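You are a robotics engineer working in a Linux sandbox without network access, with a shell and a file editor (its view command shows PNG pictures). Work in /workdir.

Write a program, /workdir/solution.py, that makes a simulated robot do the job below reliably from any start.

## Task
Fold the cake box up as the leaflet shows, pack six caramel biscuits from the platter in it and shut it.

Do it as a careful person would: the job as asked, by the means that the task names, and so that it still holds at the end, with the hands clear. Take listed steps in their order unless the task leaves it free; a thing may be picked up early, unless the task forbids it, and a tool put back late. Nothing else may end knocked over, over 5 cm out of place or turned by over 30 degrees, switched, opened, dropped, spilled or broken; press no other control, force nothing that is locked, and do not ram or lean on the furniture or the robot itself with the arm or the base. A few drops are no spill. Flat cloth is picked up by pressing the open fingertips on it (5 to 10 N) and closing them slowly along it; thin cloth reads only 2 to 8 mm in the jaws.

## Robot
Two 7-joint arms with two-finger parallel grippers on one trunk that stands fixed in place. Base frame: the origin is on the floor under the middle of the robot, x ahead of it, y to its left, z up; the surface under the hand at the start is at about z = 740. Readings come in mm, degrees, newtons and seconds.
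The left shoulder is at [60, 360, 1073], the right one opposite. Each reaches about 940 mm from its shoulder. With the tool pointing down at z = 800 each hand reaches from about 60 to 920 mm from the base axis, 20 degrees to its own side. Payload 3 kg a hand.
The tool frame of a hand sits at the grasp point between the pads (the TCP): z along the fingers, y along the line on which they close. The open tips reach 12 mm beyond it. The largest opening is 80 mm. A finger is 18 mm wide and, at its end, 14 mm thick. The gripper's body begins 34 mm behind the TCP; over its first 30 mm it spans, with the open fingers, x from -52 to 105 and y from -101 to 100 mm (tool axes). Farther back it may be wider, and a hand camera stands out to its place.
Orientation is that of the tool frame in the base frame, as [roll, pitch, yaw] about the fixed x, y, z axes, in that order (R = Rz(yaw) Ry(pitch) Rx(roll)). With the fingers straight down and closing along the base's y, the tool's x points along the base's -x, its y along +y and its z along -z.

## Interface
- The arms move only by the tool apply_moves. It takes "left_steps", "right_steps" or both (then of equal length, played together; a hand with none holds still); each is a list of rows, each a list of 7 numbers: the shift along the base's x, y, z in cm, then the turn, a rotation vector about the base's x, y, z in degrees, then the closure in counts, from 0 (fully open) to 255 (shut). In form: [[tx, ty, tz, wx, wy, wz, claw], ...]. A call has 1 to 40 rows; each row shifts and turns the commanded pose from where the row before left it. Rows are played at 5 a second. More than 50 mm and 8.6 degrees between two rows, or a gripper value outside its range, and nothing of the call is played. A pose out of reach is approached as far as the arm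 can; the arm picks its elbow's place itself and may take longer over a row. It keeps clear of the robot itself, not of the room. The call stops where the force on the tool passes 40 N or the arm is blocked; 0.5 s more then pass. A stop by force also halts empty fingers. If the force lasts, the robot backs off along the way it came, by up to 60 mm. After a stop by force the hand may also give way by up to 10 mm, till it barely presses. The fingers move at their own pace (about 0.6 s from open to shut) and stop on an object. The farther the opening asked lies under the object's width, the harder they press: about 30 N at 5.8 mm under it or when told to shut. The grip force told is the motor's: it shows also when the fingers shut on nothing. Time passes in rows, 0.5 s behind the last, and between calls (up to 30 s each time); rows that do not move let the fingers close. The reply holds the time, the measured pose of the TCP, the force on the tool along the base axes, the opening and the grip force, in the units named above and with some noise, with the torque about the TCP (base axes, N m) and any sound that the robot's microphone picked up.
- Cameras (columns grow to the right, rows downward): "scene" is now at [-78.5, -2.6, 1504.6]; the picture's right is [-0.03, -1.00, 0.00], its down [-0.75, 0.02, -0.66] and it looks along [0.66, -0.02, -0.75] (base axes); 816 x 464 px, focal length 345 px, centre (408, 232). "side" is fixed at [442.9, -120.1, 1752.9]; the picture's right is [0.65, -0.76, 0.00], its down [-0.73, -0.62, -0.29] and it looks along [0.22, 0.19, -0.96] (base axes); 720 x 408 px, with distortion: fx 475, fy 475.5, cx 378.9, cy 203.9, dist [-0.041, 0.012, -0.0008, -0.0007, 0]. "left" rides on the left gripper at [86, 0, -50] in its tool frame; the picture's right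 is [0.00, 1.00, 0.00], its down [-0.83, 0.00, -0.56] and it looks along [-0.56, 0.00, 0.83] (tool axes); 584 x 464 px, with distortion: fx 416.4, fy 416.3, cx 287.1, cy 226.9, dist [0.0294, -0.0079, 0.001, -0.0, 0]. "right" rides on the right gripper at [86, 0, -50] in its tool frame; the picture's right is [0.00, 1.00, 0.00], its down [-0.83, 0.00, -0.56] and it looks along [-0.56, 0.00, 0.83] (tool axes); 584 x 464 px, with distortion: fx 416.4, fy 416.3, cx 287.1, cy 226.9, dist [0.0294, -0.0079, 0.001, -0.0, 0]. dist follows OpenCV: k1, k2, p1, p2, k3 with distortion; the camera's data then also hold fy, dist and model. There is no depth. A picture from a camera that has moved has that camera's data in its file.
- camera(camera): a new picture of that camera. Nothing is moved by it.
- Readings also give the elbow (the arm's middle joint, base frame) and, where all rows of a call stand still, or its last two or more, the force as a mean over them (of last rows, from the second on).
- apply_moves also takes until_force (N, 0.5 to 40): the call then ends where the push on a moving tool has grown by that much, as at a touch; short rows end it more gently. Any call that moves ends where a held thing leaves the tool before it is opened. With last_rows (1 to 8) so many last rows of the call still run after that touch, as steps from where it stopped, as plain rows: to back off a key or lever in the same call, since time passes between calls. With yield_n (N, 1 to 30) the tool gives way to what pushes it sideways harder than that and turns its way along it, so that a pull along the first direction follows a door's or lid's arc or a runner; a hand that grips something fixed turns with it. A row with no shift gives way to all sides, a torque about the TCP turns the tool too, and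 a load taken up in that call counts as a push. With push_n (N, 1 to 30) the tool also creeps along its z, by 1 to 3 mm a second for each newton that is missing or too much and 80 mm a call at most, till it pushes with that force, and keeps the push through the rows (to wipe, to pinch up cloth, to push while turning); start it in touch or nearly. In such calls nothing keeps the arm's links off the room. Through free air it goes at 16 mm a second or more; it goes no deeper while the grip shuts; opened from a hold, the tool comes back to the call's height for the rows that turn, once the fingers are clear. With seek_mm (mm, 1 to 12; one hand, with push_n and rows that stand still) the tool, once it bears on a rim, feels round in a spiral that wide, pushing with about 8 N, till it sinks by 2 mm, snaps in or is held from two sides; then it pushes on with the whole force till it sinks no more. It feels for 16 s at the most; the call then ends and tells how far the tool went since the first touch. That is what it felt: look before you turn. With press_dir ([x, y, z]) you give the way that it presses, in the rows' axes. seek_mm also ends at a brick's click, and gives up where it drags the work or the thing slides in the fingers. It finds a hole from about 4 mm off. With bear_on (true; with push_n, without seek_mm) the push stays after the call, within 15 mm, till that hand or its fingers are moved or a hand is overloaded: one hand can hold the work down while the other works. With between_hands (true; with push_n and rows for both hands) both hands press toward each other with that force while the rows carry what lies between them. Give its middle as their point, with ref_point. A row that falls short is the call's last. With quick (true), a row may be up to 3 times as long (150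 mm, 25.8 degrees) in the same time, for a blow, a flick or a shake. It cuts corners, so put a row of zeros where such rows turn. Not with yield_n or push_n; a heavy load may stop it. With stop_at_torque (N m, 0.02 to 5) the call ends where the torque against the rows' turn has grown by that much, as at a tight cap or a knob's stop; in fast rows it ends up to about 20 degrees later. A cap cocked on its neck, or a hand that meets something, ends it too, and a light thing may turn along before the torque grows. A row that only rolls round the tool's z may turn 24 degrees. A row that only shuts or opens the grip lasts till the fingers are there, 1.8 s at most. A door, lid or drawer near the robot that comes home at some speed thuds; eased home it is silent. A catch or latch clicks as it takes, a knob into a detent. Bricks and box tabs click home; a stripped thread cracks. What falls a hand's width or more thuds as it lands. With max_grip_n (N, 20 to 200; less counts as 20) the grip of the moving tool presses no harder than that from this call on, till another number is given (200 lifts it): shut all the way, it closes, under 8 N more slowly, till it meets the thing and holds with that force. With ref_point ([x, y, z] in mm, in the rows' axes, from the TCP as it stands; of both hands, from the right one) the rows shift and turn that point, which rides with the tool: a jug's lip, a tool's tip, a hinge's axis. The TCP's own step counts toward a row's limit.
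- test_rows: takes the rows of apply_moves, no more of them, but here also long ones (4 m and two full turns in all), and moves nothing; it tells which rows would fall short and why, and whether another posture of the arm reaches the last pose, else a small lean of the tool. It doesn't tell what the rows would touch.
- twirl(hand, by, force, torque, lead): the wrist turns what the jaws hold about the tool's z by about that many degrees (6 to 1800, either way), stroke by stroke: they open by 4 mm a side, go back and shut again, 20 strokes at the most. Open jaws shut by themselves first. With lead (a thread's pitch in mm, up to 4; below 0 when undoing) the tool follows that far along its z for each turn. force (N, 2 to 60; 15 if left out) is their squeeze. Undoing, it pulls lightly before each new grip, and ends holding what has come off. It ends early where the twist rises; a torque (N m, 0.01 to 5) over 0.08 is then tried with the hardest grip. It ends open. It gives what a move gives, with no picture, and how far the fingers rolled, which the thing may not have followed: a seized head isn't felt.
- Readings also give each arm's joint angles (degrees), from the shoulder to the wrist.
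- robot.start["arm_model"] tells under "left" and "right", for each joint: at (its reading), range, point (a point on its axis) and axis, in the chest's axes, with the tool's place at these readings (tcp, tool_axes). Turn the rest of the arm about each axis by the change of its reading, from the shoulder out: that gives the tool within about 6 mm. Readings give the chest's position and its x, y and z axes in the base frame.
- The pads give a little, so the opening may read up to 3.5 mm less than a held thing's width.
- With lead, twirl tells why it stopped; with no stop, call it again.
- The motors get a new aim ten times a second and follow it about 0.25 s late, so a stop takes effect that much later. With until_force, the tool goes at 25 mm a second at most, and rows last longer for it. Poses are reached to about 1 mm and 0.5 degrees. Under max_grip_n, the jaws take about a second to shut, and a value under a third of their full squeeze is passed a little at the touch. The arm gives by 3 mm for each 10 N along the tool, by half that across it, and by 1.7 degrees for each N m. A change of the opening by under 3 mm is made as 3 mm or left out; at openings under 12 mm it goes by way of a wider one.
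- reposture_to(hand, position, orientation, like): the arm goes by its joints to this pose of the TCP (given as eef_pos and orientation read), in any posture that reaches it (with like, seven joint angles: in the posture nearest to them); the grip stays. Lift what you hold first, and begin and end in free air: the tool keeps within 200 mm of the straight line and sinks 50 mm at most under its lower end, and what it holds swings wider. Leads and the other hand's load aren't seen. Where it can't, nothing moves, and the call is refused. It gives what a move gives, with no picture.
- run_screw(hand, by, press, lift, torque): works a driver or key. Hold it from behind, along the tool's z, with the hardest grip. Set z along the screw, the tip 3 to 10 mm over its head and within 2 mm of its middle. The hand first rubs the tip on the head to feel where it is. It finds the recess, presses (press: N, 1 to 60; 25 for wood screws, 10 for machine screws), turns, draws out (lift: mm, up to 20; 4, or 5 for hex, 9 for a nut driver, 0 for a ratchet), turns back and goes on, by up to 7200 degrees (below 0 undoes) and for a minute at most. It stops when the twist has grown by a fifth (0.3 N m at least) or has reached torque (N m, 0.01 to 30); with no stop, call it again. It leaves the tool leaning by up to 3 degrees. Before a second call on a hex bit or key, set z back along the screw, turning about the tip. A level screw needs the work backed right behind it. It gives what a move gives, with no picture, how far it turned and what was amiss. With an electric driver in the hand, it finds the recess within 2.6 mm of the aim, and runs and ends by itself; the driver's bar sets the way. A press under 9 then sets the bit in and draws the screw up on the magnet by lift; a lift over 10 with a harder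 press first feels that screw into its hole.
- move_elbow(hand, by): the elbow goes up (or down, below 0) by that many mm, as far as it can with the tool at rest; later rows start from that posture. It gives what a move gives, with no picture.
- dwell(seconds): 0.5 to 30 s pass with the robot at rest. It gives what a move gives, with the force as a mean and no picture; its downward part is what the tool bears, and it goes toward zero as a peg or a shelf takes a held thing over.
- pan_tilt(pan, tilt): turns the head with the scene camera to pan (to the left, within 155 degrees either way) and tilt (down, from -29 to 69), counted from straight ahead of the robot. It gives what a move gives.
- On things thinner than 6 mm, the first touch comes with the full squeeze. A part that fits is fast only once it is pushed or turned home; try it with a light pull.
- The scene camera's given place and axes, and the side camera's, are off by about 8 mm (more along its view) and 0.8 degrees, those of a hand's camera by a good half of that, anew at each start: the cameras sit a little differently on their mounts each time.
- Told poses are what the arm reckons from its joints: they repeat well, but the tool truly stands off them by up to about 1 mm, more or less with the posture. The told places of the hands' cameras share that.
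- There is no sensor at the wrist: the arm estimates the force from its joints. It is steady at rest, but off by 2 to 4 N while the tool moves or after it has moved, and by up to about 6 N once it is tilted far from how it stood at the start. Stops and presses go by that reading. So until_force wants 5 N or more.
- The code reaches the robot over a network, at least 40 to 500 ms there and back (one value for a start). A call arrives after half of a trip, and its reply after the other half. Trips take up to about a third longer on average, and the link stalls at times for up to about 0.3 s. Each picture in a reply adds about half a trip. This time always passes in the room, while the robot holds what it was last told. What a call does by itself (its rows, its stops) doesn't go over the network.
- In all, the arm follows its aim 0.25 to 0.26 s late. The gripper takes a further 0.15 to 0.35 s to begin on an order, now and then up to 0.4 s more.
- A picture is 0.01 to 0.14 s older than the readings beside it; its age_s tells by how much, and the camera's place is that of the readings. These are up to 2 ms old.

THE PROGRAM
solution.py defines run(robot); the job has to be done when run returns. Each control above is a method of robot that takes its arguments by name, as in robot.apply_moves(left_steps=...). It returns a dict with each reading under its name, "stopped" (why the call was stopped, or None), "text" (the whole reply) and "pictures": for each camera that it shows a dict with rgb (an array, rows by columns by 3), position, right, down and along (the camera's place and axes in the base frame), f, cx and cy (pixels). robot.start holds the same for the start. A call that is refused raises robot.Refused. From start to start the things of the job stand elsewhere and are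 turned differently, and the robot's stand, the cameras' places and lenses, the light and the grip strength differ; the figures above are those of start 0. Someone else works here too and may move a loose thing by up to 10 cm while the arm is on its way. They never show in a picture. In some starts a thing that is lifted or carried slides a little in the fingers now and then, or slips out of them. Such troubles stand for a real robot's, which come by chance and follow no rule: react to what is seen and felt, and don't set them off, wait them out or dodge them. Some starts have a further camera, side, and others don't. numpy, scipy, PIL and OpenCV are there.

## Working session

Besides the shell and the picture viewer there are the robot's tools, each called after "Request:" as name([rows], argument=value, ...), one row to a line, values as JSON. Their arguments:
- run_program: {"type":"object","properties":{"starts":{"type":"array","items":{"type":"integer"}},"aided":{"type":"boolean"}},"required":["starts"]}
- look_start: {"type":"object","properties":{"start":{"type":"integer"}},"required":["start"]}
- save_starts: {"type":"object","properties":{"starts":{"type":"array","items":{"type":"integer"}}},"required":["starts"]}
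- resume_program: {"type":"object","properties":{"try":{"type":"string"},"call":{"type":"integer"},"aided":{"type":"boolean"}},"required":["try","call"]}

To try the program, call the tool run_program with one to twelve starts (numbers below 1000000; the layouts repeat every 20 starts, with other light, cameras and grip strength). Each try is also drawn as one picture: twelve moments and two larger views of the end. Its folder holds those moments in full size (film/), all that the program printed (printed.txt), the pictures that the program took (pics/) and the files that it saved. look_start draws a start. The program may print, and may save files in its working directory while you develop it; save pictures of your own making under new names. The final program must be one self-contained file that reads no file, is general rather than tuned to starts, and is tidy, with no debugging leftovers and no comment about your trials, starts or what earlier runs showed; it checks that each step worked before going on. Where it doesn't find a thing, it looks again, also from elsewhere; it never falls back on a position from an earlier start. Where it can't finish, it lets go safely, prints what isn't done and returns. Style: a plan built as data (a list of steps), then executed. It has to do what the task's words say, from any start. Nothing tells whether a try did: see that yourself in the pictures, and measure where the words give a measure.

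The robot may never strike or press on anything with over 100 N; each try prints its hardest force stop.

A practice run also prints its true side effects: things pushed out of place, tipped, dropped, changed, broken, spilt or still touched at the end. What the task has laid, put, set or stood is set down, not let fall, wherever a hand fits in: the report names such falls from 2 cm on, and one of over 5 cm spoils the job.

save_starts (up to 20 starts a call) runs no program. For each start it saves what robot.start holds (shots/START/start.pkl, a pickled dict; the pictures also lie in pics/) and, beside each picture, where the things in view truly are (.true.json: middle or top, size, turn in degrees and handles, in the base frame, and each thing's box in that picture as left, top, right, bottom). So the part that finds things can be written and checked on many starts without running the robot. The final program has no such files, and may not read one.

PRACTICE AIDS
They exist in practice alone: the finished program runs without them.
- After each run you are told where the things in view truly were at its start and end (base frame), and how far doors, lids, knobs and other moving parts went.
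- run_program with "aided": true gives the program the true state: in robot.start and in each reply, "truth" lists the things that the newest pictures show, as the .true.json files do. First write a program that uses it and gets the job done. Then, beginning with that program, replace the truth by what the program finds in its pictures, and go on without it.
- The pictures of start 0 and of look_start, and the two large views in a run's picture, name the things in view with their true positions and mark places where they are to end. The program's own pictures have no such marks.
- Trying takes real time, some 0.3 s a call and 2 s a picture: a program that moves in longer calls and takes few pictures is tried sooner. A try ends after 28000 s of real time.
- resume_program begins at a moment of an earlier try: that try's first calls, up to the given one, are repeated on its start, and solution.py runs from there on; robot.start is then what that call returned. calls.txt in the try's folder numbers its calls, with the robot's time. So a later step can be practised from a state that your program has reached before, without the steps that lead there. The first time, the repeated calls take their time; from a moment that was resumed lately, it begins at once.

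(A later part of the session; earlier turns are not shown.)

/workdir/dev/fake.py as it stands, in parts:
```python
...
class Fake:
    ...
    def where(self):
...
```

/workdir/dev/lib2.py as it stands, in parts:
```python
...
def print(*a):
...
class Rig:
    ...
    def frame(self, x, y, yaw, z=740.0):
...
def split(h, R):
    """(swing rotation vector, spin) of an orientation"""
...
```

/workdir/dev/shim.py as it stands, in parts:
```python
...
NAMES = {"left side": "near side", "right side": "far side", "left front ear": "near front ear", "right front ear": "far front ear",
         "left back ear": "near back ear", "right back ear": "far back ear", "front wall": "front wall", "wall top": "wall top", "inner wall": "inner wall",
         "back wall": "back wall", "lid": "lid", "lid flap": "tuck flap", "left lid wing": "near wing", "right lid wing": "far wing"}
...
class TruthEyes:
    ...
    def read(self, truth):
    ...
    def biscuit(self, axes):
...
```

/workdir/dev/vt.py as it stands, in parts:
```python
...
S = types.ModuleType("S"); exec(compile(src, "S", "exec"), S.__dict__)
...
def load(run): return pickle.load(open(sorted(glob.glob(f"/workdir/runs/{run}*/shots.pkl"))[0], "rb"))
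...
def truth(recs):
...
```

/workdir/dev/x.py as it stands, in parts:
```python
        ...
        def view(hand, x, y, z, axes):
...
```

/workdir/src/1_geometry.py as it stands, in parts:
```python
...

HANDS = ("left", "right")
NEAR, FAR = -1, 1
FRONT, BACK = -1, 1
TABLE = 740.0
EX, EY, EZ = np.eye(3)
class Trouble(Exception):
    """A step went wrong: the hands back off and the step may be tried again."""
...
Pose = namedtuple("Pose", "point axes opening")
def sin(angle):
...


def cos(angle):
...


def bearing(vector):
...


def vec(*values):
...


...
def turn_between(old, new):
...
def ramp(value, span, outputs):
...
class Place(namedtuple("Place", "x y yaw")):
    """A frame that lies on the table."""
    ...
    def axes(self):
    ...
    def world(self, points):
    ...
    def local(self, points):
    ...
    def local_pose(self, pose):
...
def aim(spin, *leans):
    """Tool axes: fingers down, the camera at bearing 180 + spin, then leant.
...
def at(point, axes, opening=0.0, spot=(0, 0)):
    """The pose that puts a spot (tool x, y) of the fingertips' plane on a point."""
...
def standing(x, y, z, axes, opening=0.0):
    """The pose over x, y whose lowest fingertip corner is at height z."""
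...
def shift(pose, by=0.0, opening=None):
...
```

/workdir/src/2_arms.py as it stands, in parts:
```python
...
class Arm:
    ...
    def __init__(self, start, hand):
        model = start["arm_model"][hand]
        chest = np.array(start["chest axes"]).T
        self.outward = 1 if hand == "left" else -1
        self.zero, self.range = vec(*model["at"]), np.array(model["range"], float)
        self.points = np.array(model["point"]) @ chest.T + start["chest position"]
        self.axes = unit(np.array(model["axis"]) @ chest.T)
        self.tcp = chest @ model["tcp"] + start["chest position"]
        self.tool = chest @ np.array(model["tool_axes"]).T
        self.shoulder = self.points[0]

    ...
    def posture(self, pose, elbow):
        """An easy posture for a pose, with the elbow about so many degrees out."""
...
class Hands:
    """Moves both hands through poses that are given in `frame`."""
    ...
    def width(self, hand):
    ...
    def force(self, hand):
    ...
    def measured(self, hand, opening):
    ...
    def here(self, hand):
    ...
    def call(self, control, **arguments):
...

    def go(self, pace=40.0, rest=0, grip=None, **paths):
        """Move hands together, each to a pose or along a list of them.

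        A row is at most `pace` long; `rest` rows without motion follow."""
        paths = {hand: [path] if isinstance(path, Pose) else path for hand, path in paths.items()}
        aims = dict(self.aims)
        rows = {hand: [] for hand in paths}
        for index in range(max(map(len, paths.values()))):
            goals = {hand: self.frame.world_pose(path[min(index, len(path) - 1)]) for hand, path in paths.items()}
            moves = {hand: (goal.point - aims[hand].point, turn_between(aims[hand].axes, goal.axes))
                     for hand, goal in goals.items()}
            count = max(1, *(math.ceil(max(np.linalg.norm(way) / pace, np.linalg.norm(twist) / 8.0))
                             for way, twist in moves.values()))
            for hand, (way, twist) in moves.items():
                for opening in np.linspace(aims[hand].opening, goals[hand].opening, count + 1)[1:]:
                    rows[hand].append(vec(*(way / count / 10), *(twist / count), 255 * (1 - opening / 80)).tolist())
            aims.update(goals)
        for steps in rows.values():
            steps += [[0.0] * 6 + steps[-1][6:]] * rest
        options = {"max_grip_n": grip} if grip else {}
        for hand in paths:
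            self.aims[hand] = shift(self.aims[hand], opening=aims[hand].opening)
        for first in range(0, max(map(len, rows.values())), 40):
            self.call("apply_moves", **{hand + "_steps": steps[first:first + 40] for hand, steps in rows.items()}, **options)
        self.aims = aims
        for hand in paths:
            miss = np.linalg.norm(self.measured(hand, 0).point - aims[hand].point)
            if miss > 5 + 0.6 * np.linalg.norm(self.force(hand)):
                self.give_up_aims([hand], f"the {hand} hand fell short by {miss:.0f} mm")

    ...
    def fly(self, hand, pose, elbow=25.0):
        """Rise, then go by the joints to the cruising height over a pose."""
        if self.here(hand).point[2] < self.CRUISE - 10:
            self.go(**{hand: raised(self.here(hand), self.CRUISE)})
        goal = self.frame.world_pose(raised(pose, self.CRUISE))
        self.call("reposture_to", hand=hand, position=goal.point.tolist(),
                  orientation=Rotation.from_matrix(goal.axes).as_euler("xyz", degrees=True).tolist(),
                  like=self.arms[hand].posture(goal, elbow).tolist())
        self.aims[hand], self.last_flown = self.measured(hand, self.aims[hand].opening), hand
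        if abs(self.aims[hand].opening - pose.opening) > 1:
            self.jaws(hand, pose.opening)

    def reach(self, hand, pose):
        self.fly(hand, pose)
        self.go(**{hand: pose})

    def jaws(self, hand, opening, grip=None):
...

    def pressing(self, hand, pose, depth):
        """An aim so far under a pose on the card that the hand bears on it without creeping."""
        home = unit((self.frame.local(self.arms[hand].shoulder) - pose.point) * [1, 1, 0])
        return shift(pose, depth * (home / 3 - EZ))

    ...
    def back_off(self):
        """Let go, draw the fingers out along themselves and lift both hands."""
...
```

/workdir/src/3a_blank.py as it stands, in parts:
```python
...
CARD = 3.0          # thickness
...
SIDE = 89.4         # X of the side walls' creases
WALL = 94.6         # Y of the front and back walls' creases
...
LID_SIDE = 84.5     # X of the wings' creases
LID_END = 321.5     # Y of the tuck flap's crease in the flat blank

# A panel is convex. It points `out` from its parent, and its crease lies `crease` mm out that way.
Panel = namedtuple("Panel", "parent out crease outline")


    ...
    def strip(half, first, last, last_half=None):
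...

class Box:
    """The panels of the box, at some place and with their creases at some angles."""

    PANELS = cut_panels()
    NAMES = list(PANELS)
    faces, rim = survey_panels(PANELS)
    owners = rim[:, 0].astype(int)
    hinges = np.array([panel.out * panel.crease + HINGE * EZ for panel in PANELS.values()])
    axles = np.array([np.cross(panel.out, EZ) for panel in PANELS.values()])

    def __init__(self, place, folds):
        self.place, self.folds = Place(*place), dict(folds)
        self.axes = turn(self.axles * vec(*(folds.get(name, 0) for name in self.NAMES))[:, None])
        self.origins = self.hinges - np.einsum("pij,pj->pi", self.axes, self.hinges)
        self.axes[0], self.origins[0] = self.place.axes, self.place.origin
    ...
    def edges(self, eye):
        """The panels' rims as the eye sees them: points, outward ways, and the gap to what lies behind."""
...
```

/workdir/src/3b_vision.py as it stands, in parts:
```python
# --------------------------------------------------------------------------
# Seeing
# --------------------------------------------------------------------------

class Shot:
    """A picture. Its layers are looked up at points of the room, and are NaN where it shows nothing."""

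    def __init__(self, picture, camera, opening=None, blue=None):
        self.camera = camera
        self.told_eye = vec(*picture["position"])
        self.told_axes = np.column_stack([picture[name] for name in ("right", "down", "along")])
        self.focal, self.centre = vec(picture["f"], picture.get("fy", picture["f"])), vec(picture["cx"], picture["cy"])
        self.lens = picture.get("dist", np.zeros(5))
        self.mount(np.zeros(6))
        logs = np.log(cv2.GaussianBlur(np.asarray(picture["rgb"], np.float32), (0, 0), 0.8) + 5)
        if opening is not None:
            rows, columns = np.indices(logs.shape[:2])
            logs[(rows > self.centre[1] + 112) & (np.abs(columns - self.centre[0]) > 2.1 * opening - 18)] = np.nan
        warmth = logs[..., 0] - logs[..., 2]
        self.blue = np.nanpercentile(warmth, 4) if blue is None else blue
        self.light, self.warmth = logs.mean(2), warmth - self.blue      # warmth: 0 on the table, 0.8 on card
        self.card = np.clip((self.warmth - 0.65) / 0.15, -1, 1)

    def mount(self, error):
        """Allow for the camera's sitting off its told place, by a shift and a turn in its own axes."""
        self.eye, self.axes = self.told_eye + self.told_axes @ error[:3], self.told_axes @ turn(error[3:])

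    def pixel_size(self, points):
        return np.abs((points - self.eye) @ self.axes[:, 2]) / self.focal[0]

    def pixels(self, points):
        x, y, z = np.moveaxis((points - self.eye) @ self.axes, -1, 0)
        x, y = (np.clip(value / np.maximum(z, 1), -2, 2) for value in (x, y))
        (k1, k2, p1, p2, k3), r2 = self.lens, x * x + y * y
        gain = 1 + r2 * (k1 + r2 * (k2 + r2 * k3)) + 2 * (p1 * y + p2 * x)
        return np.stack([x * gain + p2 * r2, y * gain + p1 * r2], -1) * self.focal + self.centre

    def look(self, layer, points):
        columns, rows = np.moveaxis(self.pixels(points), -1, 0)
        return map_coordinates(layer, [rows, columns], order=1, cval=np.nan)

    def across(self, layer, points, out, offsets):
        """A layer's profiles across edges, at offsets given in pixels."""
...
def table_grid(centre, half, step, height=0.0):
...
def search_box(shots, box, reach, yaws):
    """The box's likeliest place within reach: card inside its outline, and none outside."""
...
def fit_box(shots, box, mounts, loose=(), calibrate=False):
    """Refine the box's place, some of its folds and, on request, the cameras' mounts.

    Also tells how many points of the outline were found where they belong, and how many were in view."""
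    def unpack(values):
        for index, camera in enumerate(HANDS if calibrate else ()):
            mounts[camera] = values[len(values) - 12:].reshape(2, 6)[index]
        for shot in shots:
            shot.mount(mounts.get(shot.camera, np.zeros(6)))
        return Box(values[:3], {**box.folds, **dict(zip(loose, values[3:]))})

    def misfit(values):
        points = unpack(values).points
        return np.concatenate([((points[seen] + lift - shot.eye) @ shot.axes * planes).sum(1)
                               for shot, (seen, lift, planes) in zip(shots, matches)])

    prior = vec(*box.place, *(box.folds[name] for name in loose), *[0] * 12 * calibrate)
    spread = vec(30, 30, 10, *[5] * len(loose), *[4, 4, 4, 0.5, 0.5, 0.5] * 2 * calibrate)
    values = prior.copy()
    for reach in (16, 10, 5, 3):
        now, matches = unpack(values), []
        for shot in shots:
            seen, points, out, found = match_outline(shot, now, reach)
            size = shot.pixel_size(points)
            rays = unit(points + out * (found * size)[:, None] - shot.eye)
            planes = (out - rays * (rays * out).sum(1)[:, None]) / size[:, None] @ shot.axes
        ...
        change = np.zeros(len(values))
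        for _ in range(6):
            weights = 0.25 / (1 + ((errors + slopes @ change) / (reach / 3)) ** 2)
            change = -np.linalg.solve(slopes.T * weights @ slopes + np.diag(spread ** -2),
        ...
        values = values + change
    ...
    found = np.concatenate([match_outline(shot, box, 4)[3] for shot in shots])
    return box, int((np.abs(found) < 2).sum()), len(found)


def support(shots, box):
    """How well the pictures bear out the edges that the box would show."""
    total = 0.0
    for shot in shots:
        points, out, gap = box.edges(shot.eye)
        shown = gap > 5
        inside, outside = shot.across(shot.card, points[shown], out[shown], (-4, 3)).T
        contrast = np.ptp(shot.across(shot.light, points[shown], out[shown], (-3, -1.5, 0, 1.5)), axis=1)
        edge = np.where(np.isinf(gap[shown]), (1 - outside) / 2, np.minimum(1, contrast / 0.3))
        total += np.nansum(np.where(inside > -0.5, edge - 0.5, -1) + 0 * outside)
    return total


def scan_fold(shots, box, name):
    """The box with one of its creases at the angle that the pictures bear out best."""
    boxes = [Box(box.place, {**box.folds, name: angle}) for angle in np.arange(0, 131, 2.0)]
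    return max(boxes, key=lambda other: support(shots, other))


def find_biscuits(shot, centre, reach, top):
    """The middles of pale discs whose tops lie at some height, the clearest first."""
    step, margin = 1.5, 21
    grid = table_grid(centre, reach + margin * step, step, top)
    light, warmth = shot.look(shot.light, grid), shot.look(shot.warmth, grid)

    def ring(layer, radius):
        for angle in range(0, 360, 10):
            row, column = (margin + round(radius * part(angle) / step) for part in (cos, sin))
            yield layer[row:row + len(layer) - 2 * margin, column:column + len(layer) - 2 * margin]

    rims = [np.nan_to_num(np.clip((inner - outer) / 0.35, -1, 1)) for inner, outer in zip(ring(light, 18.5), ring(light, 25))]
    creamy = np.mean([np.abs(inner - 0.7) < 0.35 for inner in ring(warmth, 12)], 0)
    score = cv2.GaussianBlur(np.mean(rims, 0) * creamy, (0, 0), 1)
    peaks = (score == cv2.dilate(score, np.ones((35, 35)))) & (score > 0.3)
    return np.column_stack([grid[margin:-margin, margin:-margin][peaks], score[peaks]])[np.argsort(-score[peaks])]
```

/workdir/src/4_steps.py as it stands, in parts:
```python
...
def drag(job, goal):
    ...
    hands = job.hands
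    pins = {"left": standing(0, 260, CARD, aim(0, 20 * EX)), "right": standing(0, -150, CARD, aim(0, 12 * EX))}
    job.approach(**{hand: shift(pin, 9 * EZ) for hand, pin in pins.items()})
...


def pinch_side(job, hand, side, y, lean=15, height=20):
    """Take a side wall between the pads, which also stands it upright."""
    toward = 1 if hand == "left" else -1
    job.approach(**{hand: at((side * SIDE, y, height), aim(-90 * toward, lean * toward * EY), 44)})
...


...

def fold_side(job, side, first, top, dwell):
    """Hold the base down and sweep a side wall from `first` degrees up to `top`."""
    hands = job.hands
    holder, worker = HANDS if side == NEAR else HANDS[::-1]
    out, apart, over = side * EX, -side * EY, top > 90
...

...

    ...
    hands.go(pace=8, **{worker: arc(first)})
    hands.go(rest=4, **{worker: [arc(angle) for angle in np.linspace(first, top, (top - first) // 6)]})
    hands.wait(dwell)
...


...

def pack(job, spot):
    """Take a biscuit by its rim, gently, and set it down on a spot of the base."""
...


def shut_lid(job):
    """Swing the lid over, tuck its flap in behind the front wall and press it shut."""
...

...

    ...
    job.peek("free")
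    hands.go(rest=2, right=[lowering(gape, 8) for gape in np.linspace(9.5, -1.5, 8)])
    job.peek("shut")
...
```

View /workdir/v/orthos.png

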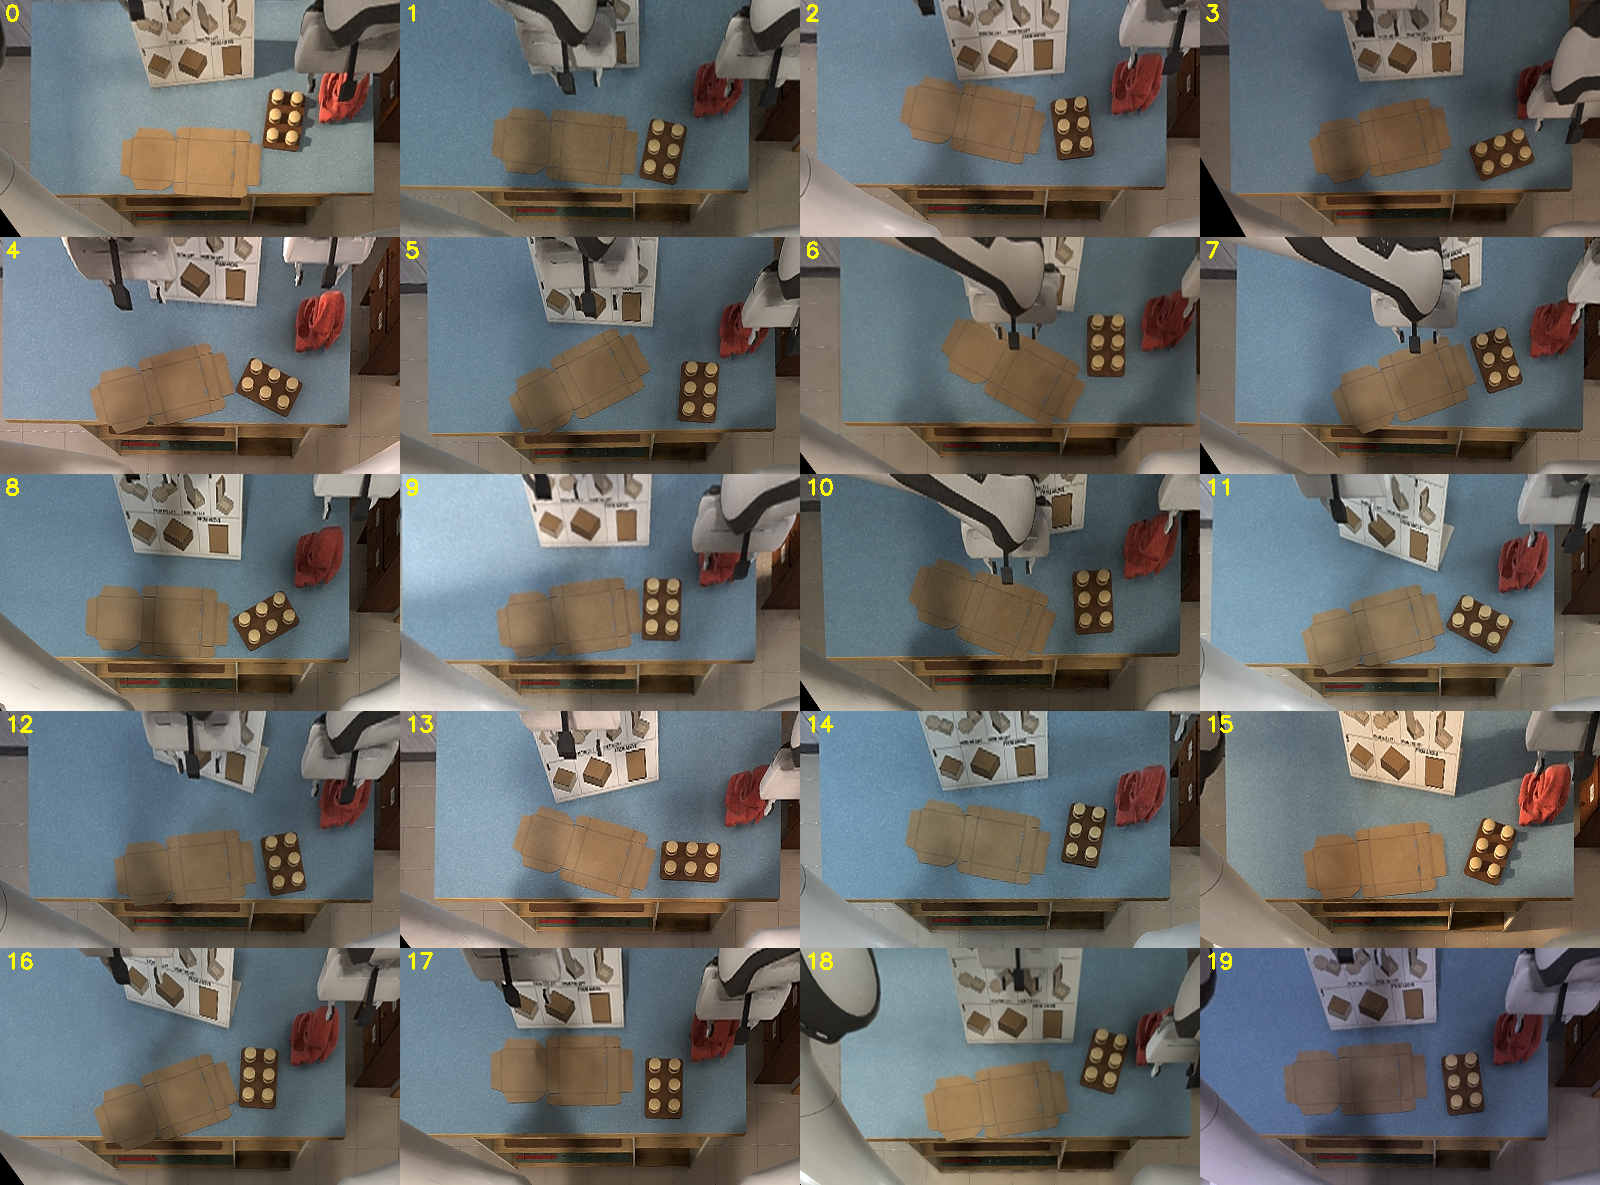

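```bash
cd /workdir && python3 - <<'E'
import sys; sys.path.insert(0,'dev'); from sub import sub
f='src/3b_vision.py'
s=open(f).read()
s=s[:s.index('def support(shots, box):')]
s=s.replace('''        for index, camera in enumerate(HANDS if calibrate else ()):
            mounts[camera] = values[len(values) - 12:].reshape(2, 6)[index]
        for shot in shots:
            shot.mount(mounts.get(shot.camera, np.zeros(6)))
''','''        if calibrate:
            mounts.update(zip(CAMERAS, values[-18:].reshape(3, 6)))
        for shot in shots:
            shot.mount(mounts[shot.camera])
''').replace('*[0] * 12 * calibrate','*[0] * 18 * calibrate').replace('*[4, 4, 4, 0.5, 0.5, 0.5] * 2 * calibrate','*[6, 6, 6, 0.6, 0.6, 0.6] * 3 * calibrate')
s=s.replace('Also tells how many points of the outline were found where they belong, and how many were in view.','Also tells what share of its outline was found where it belongs.')
s=s.replace('return box, int((np.abs(found) < 2).sum()), len(found)','return box, (np.abs(found) < 2).sum() / max(len(found), 60)')
s=s.replace('logs.mean(2), warmth','logs[..., :2].mean(2), warmth')
s+='''def support(shots, box):
    """How well the pictures bear out the edges that the box would show."""
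    total = 0.0
    for shot in shots:
        points, out, gap = box.edges(shot.eye)
        shown = gap > 5
        inside, outside = shot.across(shot.card, points[shown], out[shown], (-4, 3)).T
        contrast = np.ptp(shot.across(shot.light, points[shown], out[shown], (-3, -1.5, 0, 1.5)), axis=1)
        edge = np.where(np.isinf(gap[shown]), (1 - outside) / 2, np.minimum(1, contrast / 0.3))
        total += np.where(inside > -0.5, edge - 0.5, -1)[np.isfinite(inside + outside + contrast)].sum()
    return total


def scan_fold(shots, box, name):
    """The box with one crease at another angle, if the pictures clearly bear that out better."""
    others = [Box(box.place, {**box.folds, name: angle}) for angle in np.arange(0, 121, 2.0)]
    return max([box, *others], key=lambda other: support(shots, other) + 6 * (other is box))


def find_biscuits(shot, centre, reach, bottom):
    """The middles of the pale discs that lie at some height, the clearest first."""
    step, margin = 1.5, 21
    grid = table_grid(centre, reach + margin * step, step, bottom + BISCUIT_RIM)
    light, warmth = shot.look(shot.light, grid), shot.look(shot.warmth, grid)

    def ring(layer, radius):
        for angle in range(0, 360, 10):
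            row, column = (margin + round(radius * part(angle) / step) for part in (cos, sin))
            yield layer[row:row + len(layer) - 2 * margin, column:column + len(layer) - 2 * margin]

    rims = [np.nan_to_num(np.clip((inner - outer) / 0.3, -1, 1)) for inner, outer in zip(ring(light, 19), ring(light, 25))]
    creamy = np.mean([np.abs(inner - 0.7) < 0.35 for inner in ring(warmth, 12)], 0)
    score = cv2.GaussianBlur(np.mean(rims, 0) * creamy, (0, 0), 1)
    peaks = (score == cv2.dilate(score, np.ones((35, 35)))) & (score > 0.62)
    return grid[margin:-margin, margin:-margin][peaks][np.argsort(-score[peaks])]


def find_table_edge(shots):
    """A frame on the line where the blue top begins, ahead of the robot; its X points across the table."""
    xs, ys, found = np.arange(280, 540, 0.5), np.arange(-400, 800, 10.0), []
    for shot in shots:
        warmth = shot.look(shot.warmth, TABLE * EZ + xs[:, None] * EX + ys[:, None, None] * EY)
        falls = np.nan_to_num((warmth[:, :-8] - warmth[:, 8:]) * (warmth[:, 8:] < 0.2))
        found += [(xs[row.argmax() + 4], y) for row, y in zip(falls, ys) if row.max() > 0.2]
    x, y = np.reshape(found, (-1, 2)).T
    lines = [np.abs(x - x0 - slope * (y - y0)) < 2 for x0, y0 in found for slope in np.linspace(-0.1, 0.1, 41)]
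    on_line = max(lines, key=np.sum, default=[])
    if np.sum(on_line) < 25:
        raise Trouble("the table's edge was not found")
    slope, offset = np.polyfit(y[on_line], x[on_line], 1)
    return Place(offset, 0.0, -bearing((1, slope)))


class Eyes:
    """Keeps track of the table's edge, the box and the biscuits."""

    def __init__(self, robot, hands):
        self.robot, self.hands = robot, hands
        self.mounts = {camera: np.zeros(6) for camera in CAMERAS}
        self.blues = {}
        self.table = self.box = None
        self.packed = np.zeros((0, 2))

    def shot(self, camera, close_up=False):
        """A new picture. A close-up may show no table, so it keeps the colours of the one before."""
        picture = self.robot.camera(camera=camera)["pictures"][camera]
        opening = self.hands.width(camera) if camera in HANDS else None
        shot = Shot(picture, camera, opening, self.blues[camera] if close_up else None)
        shot.mount(self.mounts[camera])
        self.blues[camera] = shot.blue
        return shot

    def settle_on(self, box):
        self.box, self.hands.frame = box, box.place

    def seek(self):
        """Look for the box all over the table, with the arms out of the way."""
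        folds = self.box.folds if self.box else dict.fromkeys(Box.NAMES, 0.0)
        self.hands.park()
        for pan in (None, 0, 25, -25):
            if pan is not None:
                self.hands.call("pan_tilt", pan=pan, tilt=45)
            shots = [self.shot("scene")]
            box = search_box(shots, Box((600, 100, 0), folds), 400, np.arange(-180, 180, 4.0))
            box, share = fit_box(shots, box, self.mounts)
            if share > 0.45:
                self.settle_on(box)
                return shots[0]
        raise Trouble("the box was not found")

    def face_box(self):
        """Pictures of the box from the left and from the right."""
        place = self.hands.frame
        centre = place.world((0, ramp(abs(place.yaw), [30, 90], [60, 170]), 220))
        self.hands.pose_both({hand: Pose(centre + 205 * side * EY, aim(-90 * side), 80.0) for hand, side in OUTWARD.items()})
        return [self.shot(hand) for hand in HANDS]

    def calibrate(self):
        """Find the flat blank and the table's edge, and from several views how the cameras really sit."""
        shots = [self.seek()]
        middle = vec(420, self.box.place.world((0, 75, 0))[1], TABLE + 230)
        self.hands.pose_both({hand: Pose(middle + 175 * side * EY, aim(0), 80.0) for hand, side in OUTWARD.items()})
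        shots += [self.shot(hand) for hand in HANDS] + self.face_box()
        box = search_box(shots[1:], self.box, 60, np.arange(-6, 7, 2.0))
        box, share = fit_box(shots, box, self.mounts, calibrate=True)
        if share < 0.8:
            self.mounts = {camera: np.zeros(6) for camera in CAMERAS}
            raise Trouble("the views of the blank do not agree")
        self.table = find_table_edge(shots[1:])
        self.settle_on(box)

    def survey(self, expected):
        """Measure the box anew; some of its creases are expected to have come to new angles."""
        shots = self.face_box()
        box = search_box(shots, Box(self.hands.frame, {**self.box.folds, **expected}), 120, np.arange(-21, 22, 3.0))
        for names in (expected, Box.CREASES):
            box = fit_box(shots, box, self.mounts)[0]
            for name in names:
                box = scan_fold(shots, box, name)
            box, share = fit_box(shots, box, self.mounts, [name for name in Box.CREASES if box.folds[name] or name == "back wall"])
            if share > 0.8:
                break
        if share < 0.55:
            raise Trouble("the box is not where it was left")
        self.settle_on(box)
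        found = box.place.local(find_biscuits(shots[1], box.place, 110, CARD))[:, :2]
        self.packed = found[in_tray(found)]

    def confirm(self, cameras):
        """See that nobody has moved the box while the hands were on their way."""
        shots = [self.shot(camera, close_up=True) for camera in cameras]
        other = fit_box(shots, search_box(shots, self.box, 120, np.arange(-21, 22, 3.0)), self.mounts)[0]
        moved = np.abs(other.points - self.box.points).max() > 8
        if moved and support(shots, other) > support(shots, self.box) + 15:
            self.hands.frame = other.place
            raise Trouble("the box has been moved")

    def loose_biscuits(self):
        """Where biscuits lie outside the tray; if none is seen, the table is looked over from elsewhere."""
        place = self.box.place
        for y in (None, -480, -300, -120):
            if y is not None:
                self.hands.fly("right", place.local_pose(Pose(vec(self.table.x + 130, y, TABLE + 260), aim(0), 80.0)))
            for camera in ("scene",) if y is None else ("scene", "right"):
                found = place.local(find_biscuits(self.shot(camera), (self.table.x + 250, -150), 400, PLATTER))[:, :2]
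                if not in_tray(found).all():
                    return found[~in_tray(found)]
        raise Trouble("no further biscuit was found")

    def biscuit_below(self, guess):
        """The middle of a biscuit's underside, from the right hand's camera just over it."""
        place, shot = self.box.place, self.shot("right", close_up=True)
        centre = place.world((*guess, 0))
        around = centre + 30 * np.array([(cos(angle), sin(angle), 0) for angle in range(0, 360, 10)])
        on_table = np.mean(shot.look(shot.warmth, around) < 0.35) > 0.35
        bottom = CARD if in_tray(guess) else 0 if on_table else PLATTER
        found = place.local(find_biscuits(shot, centre, 24, bottom))
        if not len(found):
            raise Trouble("the biscuit is not where it was seen")
        return vec(*found[0, :2], bottom)


'''
s=s.replace('class Shot:','''CAMERAS = (*HANDS, "scene")


class Shot:''',1)
open(f,'w').write(s)

f='src/3a_blank.py'
sub(f,'''in the flat blank

''','''in the flat blank
PLATTER = 8.0       # height of the platter's top
BISCUIT_RIM = 17.0  # of a biscuit's upper rim

''')
sub(f,'''    NAMES = list(PANELS)
''','''    NAMES = list(PANELS)
    CREASES = [name for name in NAMES[1:] if not name.endswith("tab")]
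''')
sub(f,'class Box:','''def in_tray(points):
    return (np.abs(points) < (SIDE, WALL)).all(-1)


class Box:''')

f='src/1_geometry.py'
sub(f,'''HANDS = ("left", "right")
''','''HANDS = ("left", "right")
OUTWARD = {"left": 1, "right": -1}
''')

f='src/2_arms.py'
sub(f,'self.outward = 1 if hand == "left" else -1','self.outward = OUTWARD[hand]')
sub(f,'def go(self, pace=40.0, rest=0, grip=None, **paths):','def go(self, pace=40.0, rest=0, grip=None, touch=None, **paths):')
sub(f,'options = {"max_grip_n": grip} if grip else {}','options = {name: value for name, value in (("max_grip_n", grip), ("until_force", touch)) if value}')
sub(f,'''        self.call("reposture_to", hand=hand, position=goal.point.tolist(),
                  orientation=Rotation.from_matrix(goal.axes).as_euler("xyz", degrees=True).tolist(),
                  like=self.arms[hand].posture(goal, elbow).tolist())
        self.aims[hand], self.last_flown = self.measured(hand, self.aims[hand].opening), hand
''','''        if np.linalg.norm([goal.point - self.aims[hand].point, turn_between(self.aims[hand].axes, goal.axes)]) > 4:
            self.call("reposture_to", hand=hand, position=goal.point.tolist(),
                      orientation=Rotation.from_matrix(goal.axes).as_euler("xyz", degrees=True).tolist(),
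                      like=self.arms[hand].posture(goal, elbow).tolist())
            self.aims[hand], self.last_flown = self.measured(hand, self.aims[hand].opening), hand
''')
sub(f,'''    def reach(self, hand, pose):''','''    def pose_both(self, poses):
        """Fly both hands to poses of the room, first the one that went in last; else the other way round."""
        first, second = sorted(HANDS, key=lambda hand: hand != self.last_flown)
        try:
            self.fly(first, self.frame.local_pose(poses[first]))
        except Trouble as trouble:
            print(f"the {first} hand has to wait: {trouble}")
            first, second = second, first
            self.fly(first, self.frame.local_pose(poses[first]))
        self.fly(second, self.frame.local_pose(poses[second]))

    def park(self):
        self.pose_both({hand: Pose(vec(450, 40 + 500 * side, TABLE + 260), aim(0), 80.0) for hand, side in OUTWARD.items()})

    def reach(self, hand, pose):''')
sub(f,'''    def pressing(self, hand, pose, depth):''','''    def feel(self, hand, pose):
        """Come down slowly to a pose; a touch just short of it counts as being there."""
        try:
            self.go(pace=2.5, touch=12, **{hand: pose})
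        except Trouble:
            if np.linalg.norm(self.here(hand).point - pose.point) > 7:
                raise

    def pressing(self, hand, pose, depth):''')

f='src/4_steps.py'
s=open(f).read()
import re
s=re.sub(r'    job\.peek\("\w+"\)\n','',s)
a=s.index('def pack(job, spot):'); b=s.index('def shut_lid(job):')
s=s[:a]+'''SPOTS = np.array([(x, y) for y in (55, 5, -45) for x in (34, -34)], float)


def distances(points, others):
    """From each point to the nearest of some others."""
    return np.linalg.norm(np.reshape(points, (-1, 1, 2)) - others, axis=2).min(1, initial=np.inf)


def free_spin(point, others):
    """A turn of the hand at which its fingers find room beside a biscuit."""
    def room(spin):
        fingers = point + 38 * np.outer((-1, 1), (-sin(spin), cos(spin)))
        from_walls = np.abs((np.abs(fingers) - (SIDE, WALL - 4)).max(1))
        return min(12, *from_walls, *(distances(fingers, others) - 22))

    return max((0, 90, 45, 135), key=room)


def pack(job, spot):
    """Take a biscuit by its rim, gently, and set it down on a spot of the base."""
    hands, eyes = job.hands, job.eyes
    strays = eyes.packed[distances(eyes.packed, SPOTS) > 7]
    guess, *others = strays if len(strays) else eyes.loose_biscuits()
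    spin = free_spin(guess, np.array([*others, *eyes.packed[distances(eyes.packed, guess) > 1]]).reshape(-1, 2))
    hands.reach("right", at((*guess, 66), aim(spin), 62))
    x, y, z = eyes.biscuit_below(guess)
    hands.go(pace=15, right=[at((x, y, 66), aim(spin), 62), at((x, y, z + 25), aim(spin), 62)])
    hands.feel("right", at((x, y, z + 6), aim(spin), 62))
    hands.jaws("right", 40, grip=20)
    if not 41.5 < hands.width("right") < 47:
        raise Trouble("no biscuit is between the pads")
    way = np.linspace((x, y, spin), (*spot, 90), 13)
    heights = np.interp((np.abs(way[:, :2]) - (SIDE, WALL)).max(1), [45, 90], [66, 42])
    path = [at((x, y, height), aim(spin), 40) for (x, y, spin), height in zip(way, heights)]
    hands.go(pace=25, right=path + [at((*spot, CARD + 31), aim(90), 40)])
    hands.feel("right", at((*spot, CARD + 6.5), aim(90), 40))
    hands.jaws("right", 52)
    hands.go(pace=20, grip=200, right=at((*spot, 80), aim(90), 52))


'''+s[b:]
s=s.replace('np.linspace(9.5, -1.5, 8)','np.linspace(9.5, -0.4, 8)')
s=s.replace('''def fold_side(job, side, first, top, dwell):
    """Hold the base down and sweep a side wall from `first` degrees up to `top`."""
    hands = job.hands
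''','''def fold_side(job, side, top, dwell):
    """Hold the base down and sweep a side wall up to `top` degrees."""
    hands = job.hands
    first = min(36, job.folds["near side"]) - 12 if side == NEAR else min(36, job.folds["far side"]) - 3
''').replace('np.linspace(first, top, (top - first) // 6)','np.linspace(first, top, round((top - first) / 6))')
s=s.replace('toward = 1 if hand == "left" else -1','toward = OUTWARD[hand]')
s=s.replace('standing(0, 260, CARD, aim(0, 20 * EX))','standing(0, 260, CARD, aim(0, (20 if hands.frame.x < 540 else -12) * EX))')
s=s.replace('''# --------------------------------------------------------------------------
# Folding''','''def push_inland(job, way):
    """Slide the shut box from the table's edge, with two fingertips on its near side."""
    start = at((-SIDE - 20, 0, 22), aim(0), 60)
    job.approach(right=start)
    job.hands.go(pace=5, right=shift(start, (way + 10) * EX))
    job.hands.go(pace=20, right=[shift(start, (way - 10) * EX), shift(start, (way - 10) * EX + 80 * EZ)])
    job.hands.frame = Place(*job.hands.frame.world(way * EX)[:2], job.hands.frame.yaw)


# --------------------------------------------------------------------------
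# Folding''')
open(f,'w').write(s)

open('src/5_plan.py','w').write('''# --------------------------------------------------------------------------
# The plan
# --------------------------------------------------------------------------

# Stations are where the box has to lie; x counts from the table's near edge.
Station = namedtuple("Station", "x y yaw slack_x slack_y slack_yaw")
SIDE_OUT = Station(63, 238, 0, 3.5, 10, 2.2)    # the near side overhangs the edge
INLAND = Station(118, 238, 0, 10, 12, 4)        # both hands reach their ears
LID_OUT = Station(245, 230, 90, 5, 12, 2.5)     # the lid's end overhangs the edge
CORNER_OUT = Station(90, 175, 15, 5, 10, 2)     # a corner of the lid overhangs it

# A step has worked once the pictures show its `folds` (name: least and usual angle) and a biscuit on its `spots`.
Step = namedtuple("Step", "label station action arguments folds spots", defaults=((), {}, ()))
UPRIGHT = (72, 88)
SHUT = {"back wall": (80, 88), "lid": (85, 92), "tuck flap": (70, 88)}
PLAN = [
    Step("loosen the far side", SIDE_OUT, lever_far_side, (), {"far side": (16, 22)}),
    Step("crease the near side", SIDE_OUT, fold_side, (NEAR, 80, 0), {"near side": (27, 36)}),
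    Step("crease the far side", SIDE_OUT, fold_side, (FAR, 80, 0), {"far side": (29, 36)}),
    Step("stand the far side", SIDE_OUT, fold_side, (FAR, 157, 20), {"far side": (70, 82)}),
    Step("stand the near side", SIDE_OUT, fold_side, (NEAR, 157, 20), {"near side": (70, 82)}),
    Step("turn the front ears in", INLAND, fold_ears, (FRONT,), {"near front ear": UPRIGHT, "far front ear": UPRIGHT}),
    Step("turn the back ears in", INLAND, fold_ears, (BACK,), {"near back ear": UPRIGHT, "far back ear": UPRIGHT}),
    Step("square the near side", INLAND, square_near_side),
    Step("lift the front wall", SIDE_OUT, lift_front_wall, (), {"front wall": (22, 31)}),
    Step("lock the front wall", SIDE_OUT, roll_front_wall, (),
         {"front wall": (82, 90), "wall top": (60, 88), "inner wall": (60, 90)}),
    Step("crease the back wall", CORNER_OUT, crease_back_wall),
    Step("crease the tuck flap", LID_OUT, fold_lid_flap, (EY, 105, 0), {"tuck flap": (38, 53)}),
    Step("stand the near wing", LID_OUT, fold_lid_flap, (-EX, 172, 5), {"near wing": (86, 96)}),
    Step("stand the far wing", LID_OUT, fold_lid_flap, (EX, 172, 5), {"far wing": (86, 96)}),
    *[Step(f"pack biscuit {count}", CORNER_OUT, pack, (spot,), {}, [spot]) for count, spot in enumerate(SPOTS, 1)],
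    Step("shut the lid", CORNER_OUT, shut_lid, (), SHUT),
    Step("slide the box clear of the edge", None, push_inland, (45,)),
]
TRIES = 5


class Job:
    def __init__(self, robot):
        self.hands = Hands(robot)
        self.eyes = Eyes(robot, self.hands)

    @property
    def folds(self):
        return self.eyes.box.folds

    def approach(self, elbows=None, **poses):
        """Fly hands over some poses, see that the box is still in its place, and come down."""
        for hand, pose in poses.items():
            self.hands.fly(hand, pose, (elbows or {}).get(hand, 25))
        self.eyes.confirm(poses)
        self.hands.go(**poses)

    def bring(self, station):
        table = self.eyes.table
        goal = Place(*table.world((station.x, station.y, 0))[:2], table.yaw + station.yaw)
        for _ in range(5):
            if (np.abs(vec(*self.hands.frame) - goal) <= station[3:]).all():
                return
            (carry if self.folds["far side"] > 65 else drag)(self, goal)
            self.eyes.survey({})
        raise Trouble("the box could not be brought to its place")

    def shows(self, step):
        return (all(self.folds[name] >= least for name, (least, _) in step.folds.items())
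                and (distances(step.spots, self.eyes.packed) < 7).all())

    def recover(self, step):
        """Get clear of the work and see how things stand."""
        self.hands.back_off()
        if self.eyes.table is None:
            self.eyes.calibrate()
            return
        self.hands.park()
        suspects = {name: self.folds[name] for name in step.folds}
        try:
            self.eyes.survey(suspects)
        except Trouble:
            self.eyes.seek()
            self.eyes.survey(suspects)

    def carry_out(self, step):
        lost = self.eyes.table is None
        for _ in range(TRIES):
            try:
                if lost:
                    self.recover(step)
                    lost = False
                if (step.folds or step.spots) and self.shows(step):
                    return
                if step.station:
                    self.bring(step.station)
                step.action(self, *step.arguments)
                self.eyes.survey({name: usual for name, (_, usual) in step.folds.items()})
                if self.shows(step):
                    return
                print(f"{step.label}: the pictures do not show it done")
            except Trouble as trouble:
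                print(f"{step.label}: {trouble}")
                lost = True
        raise Trouble(f"{TRIES} tries to {step.label} failed")


def run(robot):
    job = Job(robot)
    for index, step in enumerate(PLAN):
        try:
            job.carry_out(step)
        except Trouble as trouble:
            job.hands.back_off()
            print(f"Stopped: {trouble}. Not done: {', '.join(later.label for later in PLAN[index:])}.")
            return
    print("The box is folded, packed with six biscuits and shut.")
''')
E
grep -n "def back_off" -A14 src/2_arms.py; cat dev/lib2.py | sed -n 1,200p | grep -n "def \|^[A-Z]" 
```

```text
220:    def back_off(self):
221-        """Let go, draw the fingers out along themselves and lift both hands."""
222-        for hand in sorted(HANDS, key=lambda hand: self.readings[hand + "_gripper_force"]):
223-            pose = self.here(hand)
224-            try:
225-                if self.readings[hand + "_gripper_force"] > 5 and self.width(hand) > 1.5:
226-                    self.jaws(hand, self.width(hand) + 12)
227-                out = shift(self.here(hand), -60 * pose.axes[:, 2])
228-                self.go(pace=15, **{hand: [out, raised(out, self.CRUISE)]})
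229-            except Trouble as trouble:
230-                print(f"while backing off: {trouble}")
231-
232-
233-
6:HANDS = ("left", "right")
7:def print(*a):
11:def unit(v):
15:def turn(axis, deg):
18:def sin(a): return math.sin(math.radians(a))
19:def cos(a): return math.cos(math.radians(a))
21:EX, EY, EZ = np.eye(3)
22:DOWN = np.diag([-1.0, 1.0, -1.0])
24:def aim(spin, lean=0.0, toward=0.0):
27:def corners(w):
30:def at(point, R, w, on=(0, 0, 12)):
33:def low(point, R, w, on=(0, 0, 12)):
38:def shift(pose, d, w=None):
42:def _boxes(w):
48:def _cloud(pose, elbow):
60:def clearance(A, B):
67:    def __init__(self, start, h):
75:    def forward(self, q):
81:    def swivel(self, joints):
84:    def solve(self, p, R, out, q=None):
109:    def __init__(self, robot):
119:    def joints(self, h):
121:    def swing(self, h, pose, out=25):
135:    def frame(self, x, y, yaw, z=740.0):
137:    def measured(self, h):
140:    def here(self, h, cmd=True):
143:    def sync(self, h):
145:    def force(self, h):
147:    def go(self, step=40.0, ang=8.0, hold=0, tag="", **kw):
188:    def log(self, tag):
199:    def snap(self, cam="side", tag="", quiet=False):
```

```bash
cd /workdir && python3 - <<'E'
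import sys; sys.path.insert(0,'dev'); from sub import sub
f='src/2_arms.py'
sub(f,'''            pose = self.here(hand)
            try:
''','''            pose = self.here(hand)
            if pose.point[2] > self.CRUISE - 10:
                continue
            try:
''')
f='src/4_steps.py'
sub(f,'''def pack(job, spot):
    """Take a biscuit by its rim, gently, and set it down on a spot of the base."""
    hands, eyes = job.hands, job.eyes
    strays = eyes.packed[distances(eyes.packed, SPOTS) > 7]
''','''def empty_spots(packed):
    return SPOTS[distances(SPOTS, packed) > ON_SPOT]


def pack(job):
    """Take a biscuit by its rim, gently, and set it down on the next spot. One astray in the tray goes first."""
    hands, eyes = job.hands, job.eyes
    spot, strays = empty_spots(eyes.packed)[0], eyes.packed[distances(eyes.packed, SPOTS) > ON_SPOT]
''')
sub(f,'''for x in (34, -34)], float)
''','''for x in (34, -34)], float)
ON_SPOT = 7.0
''')
f='src/5_plan.py'
sub(f,'''and a biscuit on its `spots`.
Step = namedtuple("Step", "label station action arguments folds spots", defaults=((), {}, ()))''','''and so many biscuits `packed`.
Step = namedtuple("Step", "label station action arguments folds packed", defaults=((), {}, 0))''')
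sub(f,'''pack, (spot,), {}, [spot]) for count, spot in enumerate(SPOTS, 1)]''','''pack, packed=count) for count in range(1, len(SPOTS) + 1)]''')
sub(f,'(distances(step.spots, self.eyes.packed) < 7).all())','len(SPOTS) - len(empty_spots(self.eyes.packed)) >= step.packed)')
sub(f,'(step.folds or step.spots)','(step.folds or step.packed)')
E
mv dev/shim.py dev/shim_old.py
cat > dev/shim.py <<'E'
# ---------------- dev shim: logging only
import builtins, pickle, time, traceback
def print(*a):
    with open("log.txt", "a") as f: builtins.print(*a, file=f)
np.set_printoptions(precision=1, suppress=True, linewidth=200)
NAMES = {"left side": "near side", "right side": "far side", "left front ear": "near front ear", "right front ear": "far front ear",
         "left back ear": "near back ear", "right back ear": "far back ear", "front wall": "front wall", "wall top": "wall top", "inner wall": "inner wall",
         "back wall": "back wall", "lid": "lid", "lid flap": "tuck flap", "left lid wing": "near wing", "right lid wing": "far wing"}
ABBR = {n: "".join(w[0] for w in n.split()) for n in NAMES.values()}; ABBR["front wall"] = "FW"
_call = Hands.call
VERBOSE, SHOTS, LABEL, T0 = [False], [], [""], time.time()
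def _logged(self, control, **arguments):
    try: _call(self, control, **arguments)
    finally:
        r = self.readings
        extra = [l[:110] for l in r["text"].split("\n") if l.strip() and not l.startswith(("stops so far", "time", "left_", "right_", "chest", "head", "left joints", "right joints"))]
        F = max(np.linalg.norm(self.force(h)) for h in HANDS)
        if extra or VERBOSE[0] or F > 33:
            s = f"   [{r['time']:.0f}] {control[:5]}"
            for h in HANDS:
                if h + "_steps" in arguments or arguments.get("hand") == h:
                    p = self.frame.local_pose(self.measured(h, 0))
                    s += f" {h[0].upper()}{(p.point + 12 * p.axes[:, 2]).round(0)} F{(self.force(h) @ self.frame.axes).round()} w{self.width(h):.1f}"
            print(s, extra or "")
Hands.call = _logged
class Spy:
    def __init__(self, robot): self.robot, self.hands = robot, None
    def __getattr__(self, name): return getattr(self.robot, name)
    def camera(self, camera):
        r = self.robot.camera(camera=camera)
        SHOTS.append((LABEL[0], camera, r["pictures"][camera], r.get("truth"), {k: v for k, v in self.hands.readings.items() if k not in ("pictures", "truth", "text")}))
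        return r
def told(n):
    place, folds = None, {}
    for rec in SHOTS[-n:]:
        for t in rec[3] or []:
            name = t["name"].replace("cake box ", "")
            if name in NAMES and "now" in t: folds[NAMES[name]] = t["now"]
            if name == "cake box": place = vec(*t["centre"][:2], t["yaw"])
    return place, folds
SHARE = [0]
_fit = fit_box
def fit_box(*a, **k):
    out = _fit(*a, **k); SHARE[0] = out[1]; return out
def tell(eyes, tag, n):
    place, folds = told(n); box = eyes.box
    print(f" {tag} [{eyes.hands.readings['time']:.0f}] #{len(SHOTS) - n}", vec(*box.place), "" if place is None else f"err{(vec(*box.place) - place).round(0) + 0}", f"{SHARE[0]:.2f}",
          " ".join(f"{ABBR[k]}{box.folds[k]:.0f}" + (f"/{folds[k]:.0f}" if k in folds and abs(folds[k] - box.folds[k]) > 2 else "") for k in Box.CREASES if abs(box.folds[k]) > 1.5 or abs(folds.get(k, 0)) > 2),
          eyes.packed.round().astype(int).tolist() if len(eyes.packed) else "")
_survey, _calibrate, _carry_out, _init, _run = Eyes.survey, Eyes.calibrate, Job.carry_out, Eyes.__init__, run
def survey(self, expected):
    try: _survey(self, expected)
    finally: tell(self, "survey", 2)
def calibrate(self):
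    _calibrate(self); tell(self, "calibrate", 5); print("   table", vec(*self.table), {k: v.round(2).tolist() for k, v in self.mounts.items()})
def carry_out(self, step):
    LABEL[0] = step.label; print("==", step.label, f"(real {time.time() - T0:.0f} s)"); _carry_out(self, step)
def init(self, robot, hands):
    spy = Spy(robot); spy.hands = hands; _init(self, spy, hands)
Eyes.survey, Eyes.calibrate, Job.carry_out, Eyes.__init__ = survey, calibrate, carry_out, init
def save():
    for rec in SHOTS: rec[2]["rgb"] = np.asarray(rec[2]["rgb"], np.uint8)
    pickle.dump(SHOTS, open("shots.pkl", "wb"))
def run(robot):
    try: _run(robot)
    except Exception: print(traceback.format_exc())
    finally: save()
E
cd dev && cat > t7.py <<'E'
from vt import *
import json
Z=lambda:{c:np.zeros(6) for c in S.CAMERAS}
F=dict.fromkeys(S.Box.NAMES,0.)
for st in range(20):
    start=pickle.load(open(f"../shots/{st}/start.pkl","rb")); T=[t for f in glob.glob(f"../shots/{st}/pics/*.true.json") for t in json.load(open(f))["things"] if t["name"]=="cake box"][0]
    s=S.Shot(start["pictures"]["scene"],"scene"); b=S.search_box([s],S.Box((600,100,0),F),400,np.arange(-180,180,4.)); b,sh=S.fit_box([s],b,Z())
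    print(st,(np.array(b.place)-[*T["centre"][:2],T["yaw"]]).round(),f"{sh:.2f}",end="; ")
print()
for run in ("045_start6","045_start15"):
    R=load(run); tp,_=truth(R); sh=[shot(r) for r in R[:5]]; m=Z()
    b=S.search_box(sh[:2]+sh[3:],S.Box(np.array(tp)+[20,-20,2],F),60,np.arange(-6,7,2.))
    b,share=S.fit_box(sh,b,m,calibrate=True); print(np.array(b.place)-tp,share,m)
    t=time.time(); print(S.find_table_edge(sh[:2]+sh[3:]),time.time()-t)
    B=np.array([t["centre"] for r in R for t in r[3] if "biscuit" in t["name"]])
    for f in S.find_biscuits(sh[2],(650,-150),400,8): print((f-B[np.linalg.norm(B-f,axis=1).argmin()])[:2],end="")
    print()
E
python3 t7.py
```

```text
0 [-28.  -4.  -1.] 0.78; 1 [ 1. 11. -1.] 0.88; 2 [ 12. -14.  -0.] 0.98; 3 [-16.  -3.   1.] 0.82; 4 [11. -2. -0.] 0.76; 5 [-26.   0.   1.] 0.95; 6 [ 9. 16. -0.] 0.73; 7 [-6.  7. -1.] 0.84; 8 [17.  2.  0.] 0.95; 9 [10. -8.  0.] 0.96; 10 [32. -3.  1.] 0.82; 11 [-10. -18.   1.] 0.73; 12 [-2. -4.  0.] 0.69; 13 [  1. -18.  -0.] 0.92; 14 [ 3. 16.  0.] 0.98; 15 [3. 0. 1.] 0.92; 16 [-4. 14.  0.] 0.78; 17 [ 9. 17.  0.] 0.99; 18 [-6. 31.  1.] 0.87; 19 [ 1.  5. -0.] 0.98; 
[0.18 0.92 0.06] 0.9826086956521739 {'left': array([-1.01, -0.94, 11.71,  0.12, -0.18,  0.02]), 'right': array([-4.01,  0.98,  1.95,  0.1 , -0.58, -0.77]), 'scene': array([ 1.03,  2.66,  4.7 , -0.24,  0.83, -0.33])}
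Place(x=np.float64(402.83736284679674), y=0.0, yaw=-0.08766969685099808) 0.023974180221557617
[ 1.  -0.5][ 1.  -0.5][ 0.  -1.5][0. 0.][1.  0.5][-19.5   5.5]
[-0.76 -0.81 -0.18] 0.946875 {'left': array([-5.27, -0.76, -5.22, -0.42,  0.1 ,  0.04]), 'right': array([ 2.84, -0.02, -2.34, -0.02, -0.56, -0.35]), 'scene': array([-0.01,  2.35, -4.66, -0.06,  0.09,  0.35])}
Place(x=np.float64(401.7368936087061), y=0.0, yaw=-0.2095828306096731) 0.03397965431213379
[-3.  0.][-2.5  1.5][-1.   1.5][-2.5  0.5][-1.5  1. ][-3.   1.5][169.5 327. ]
```

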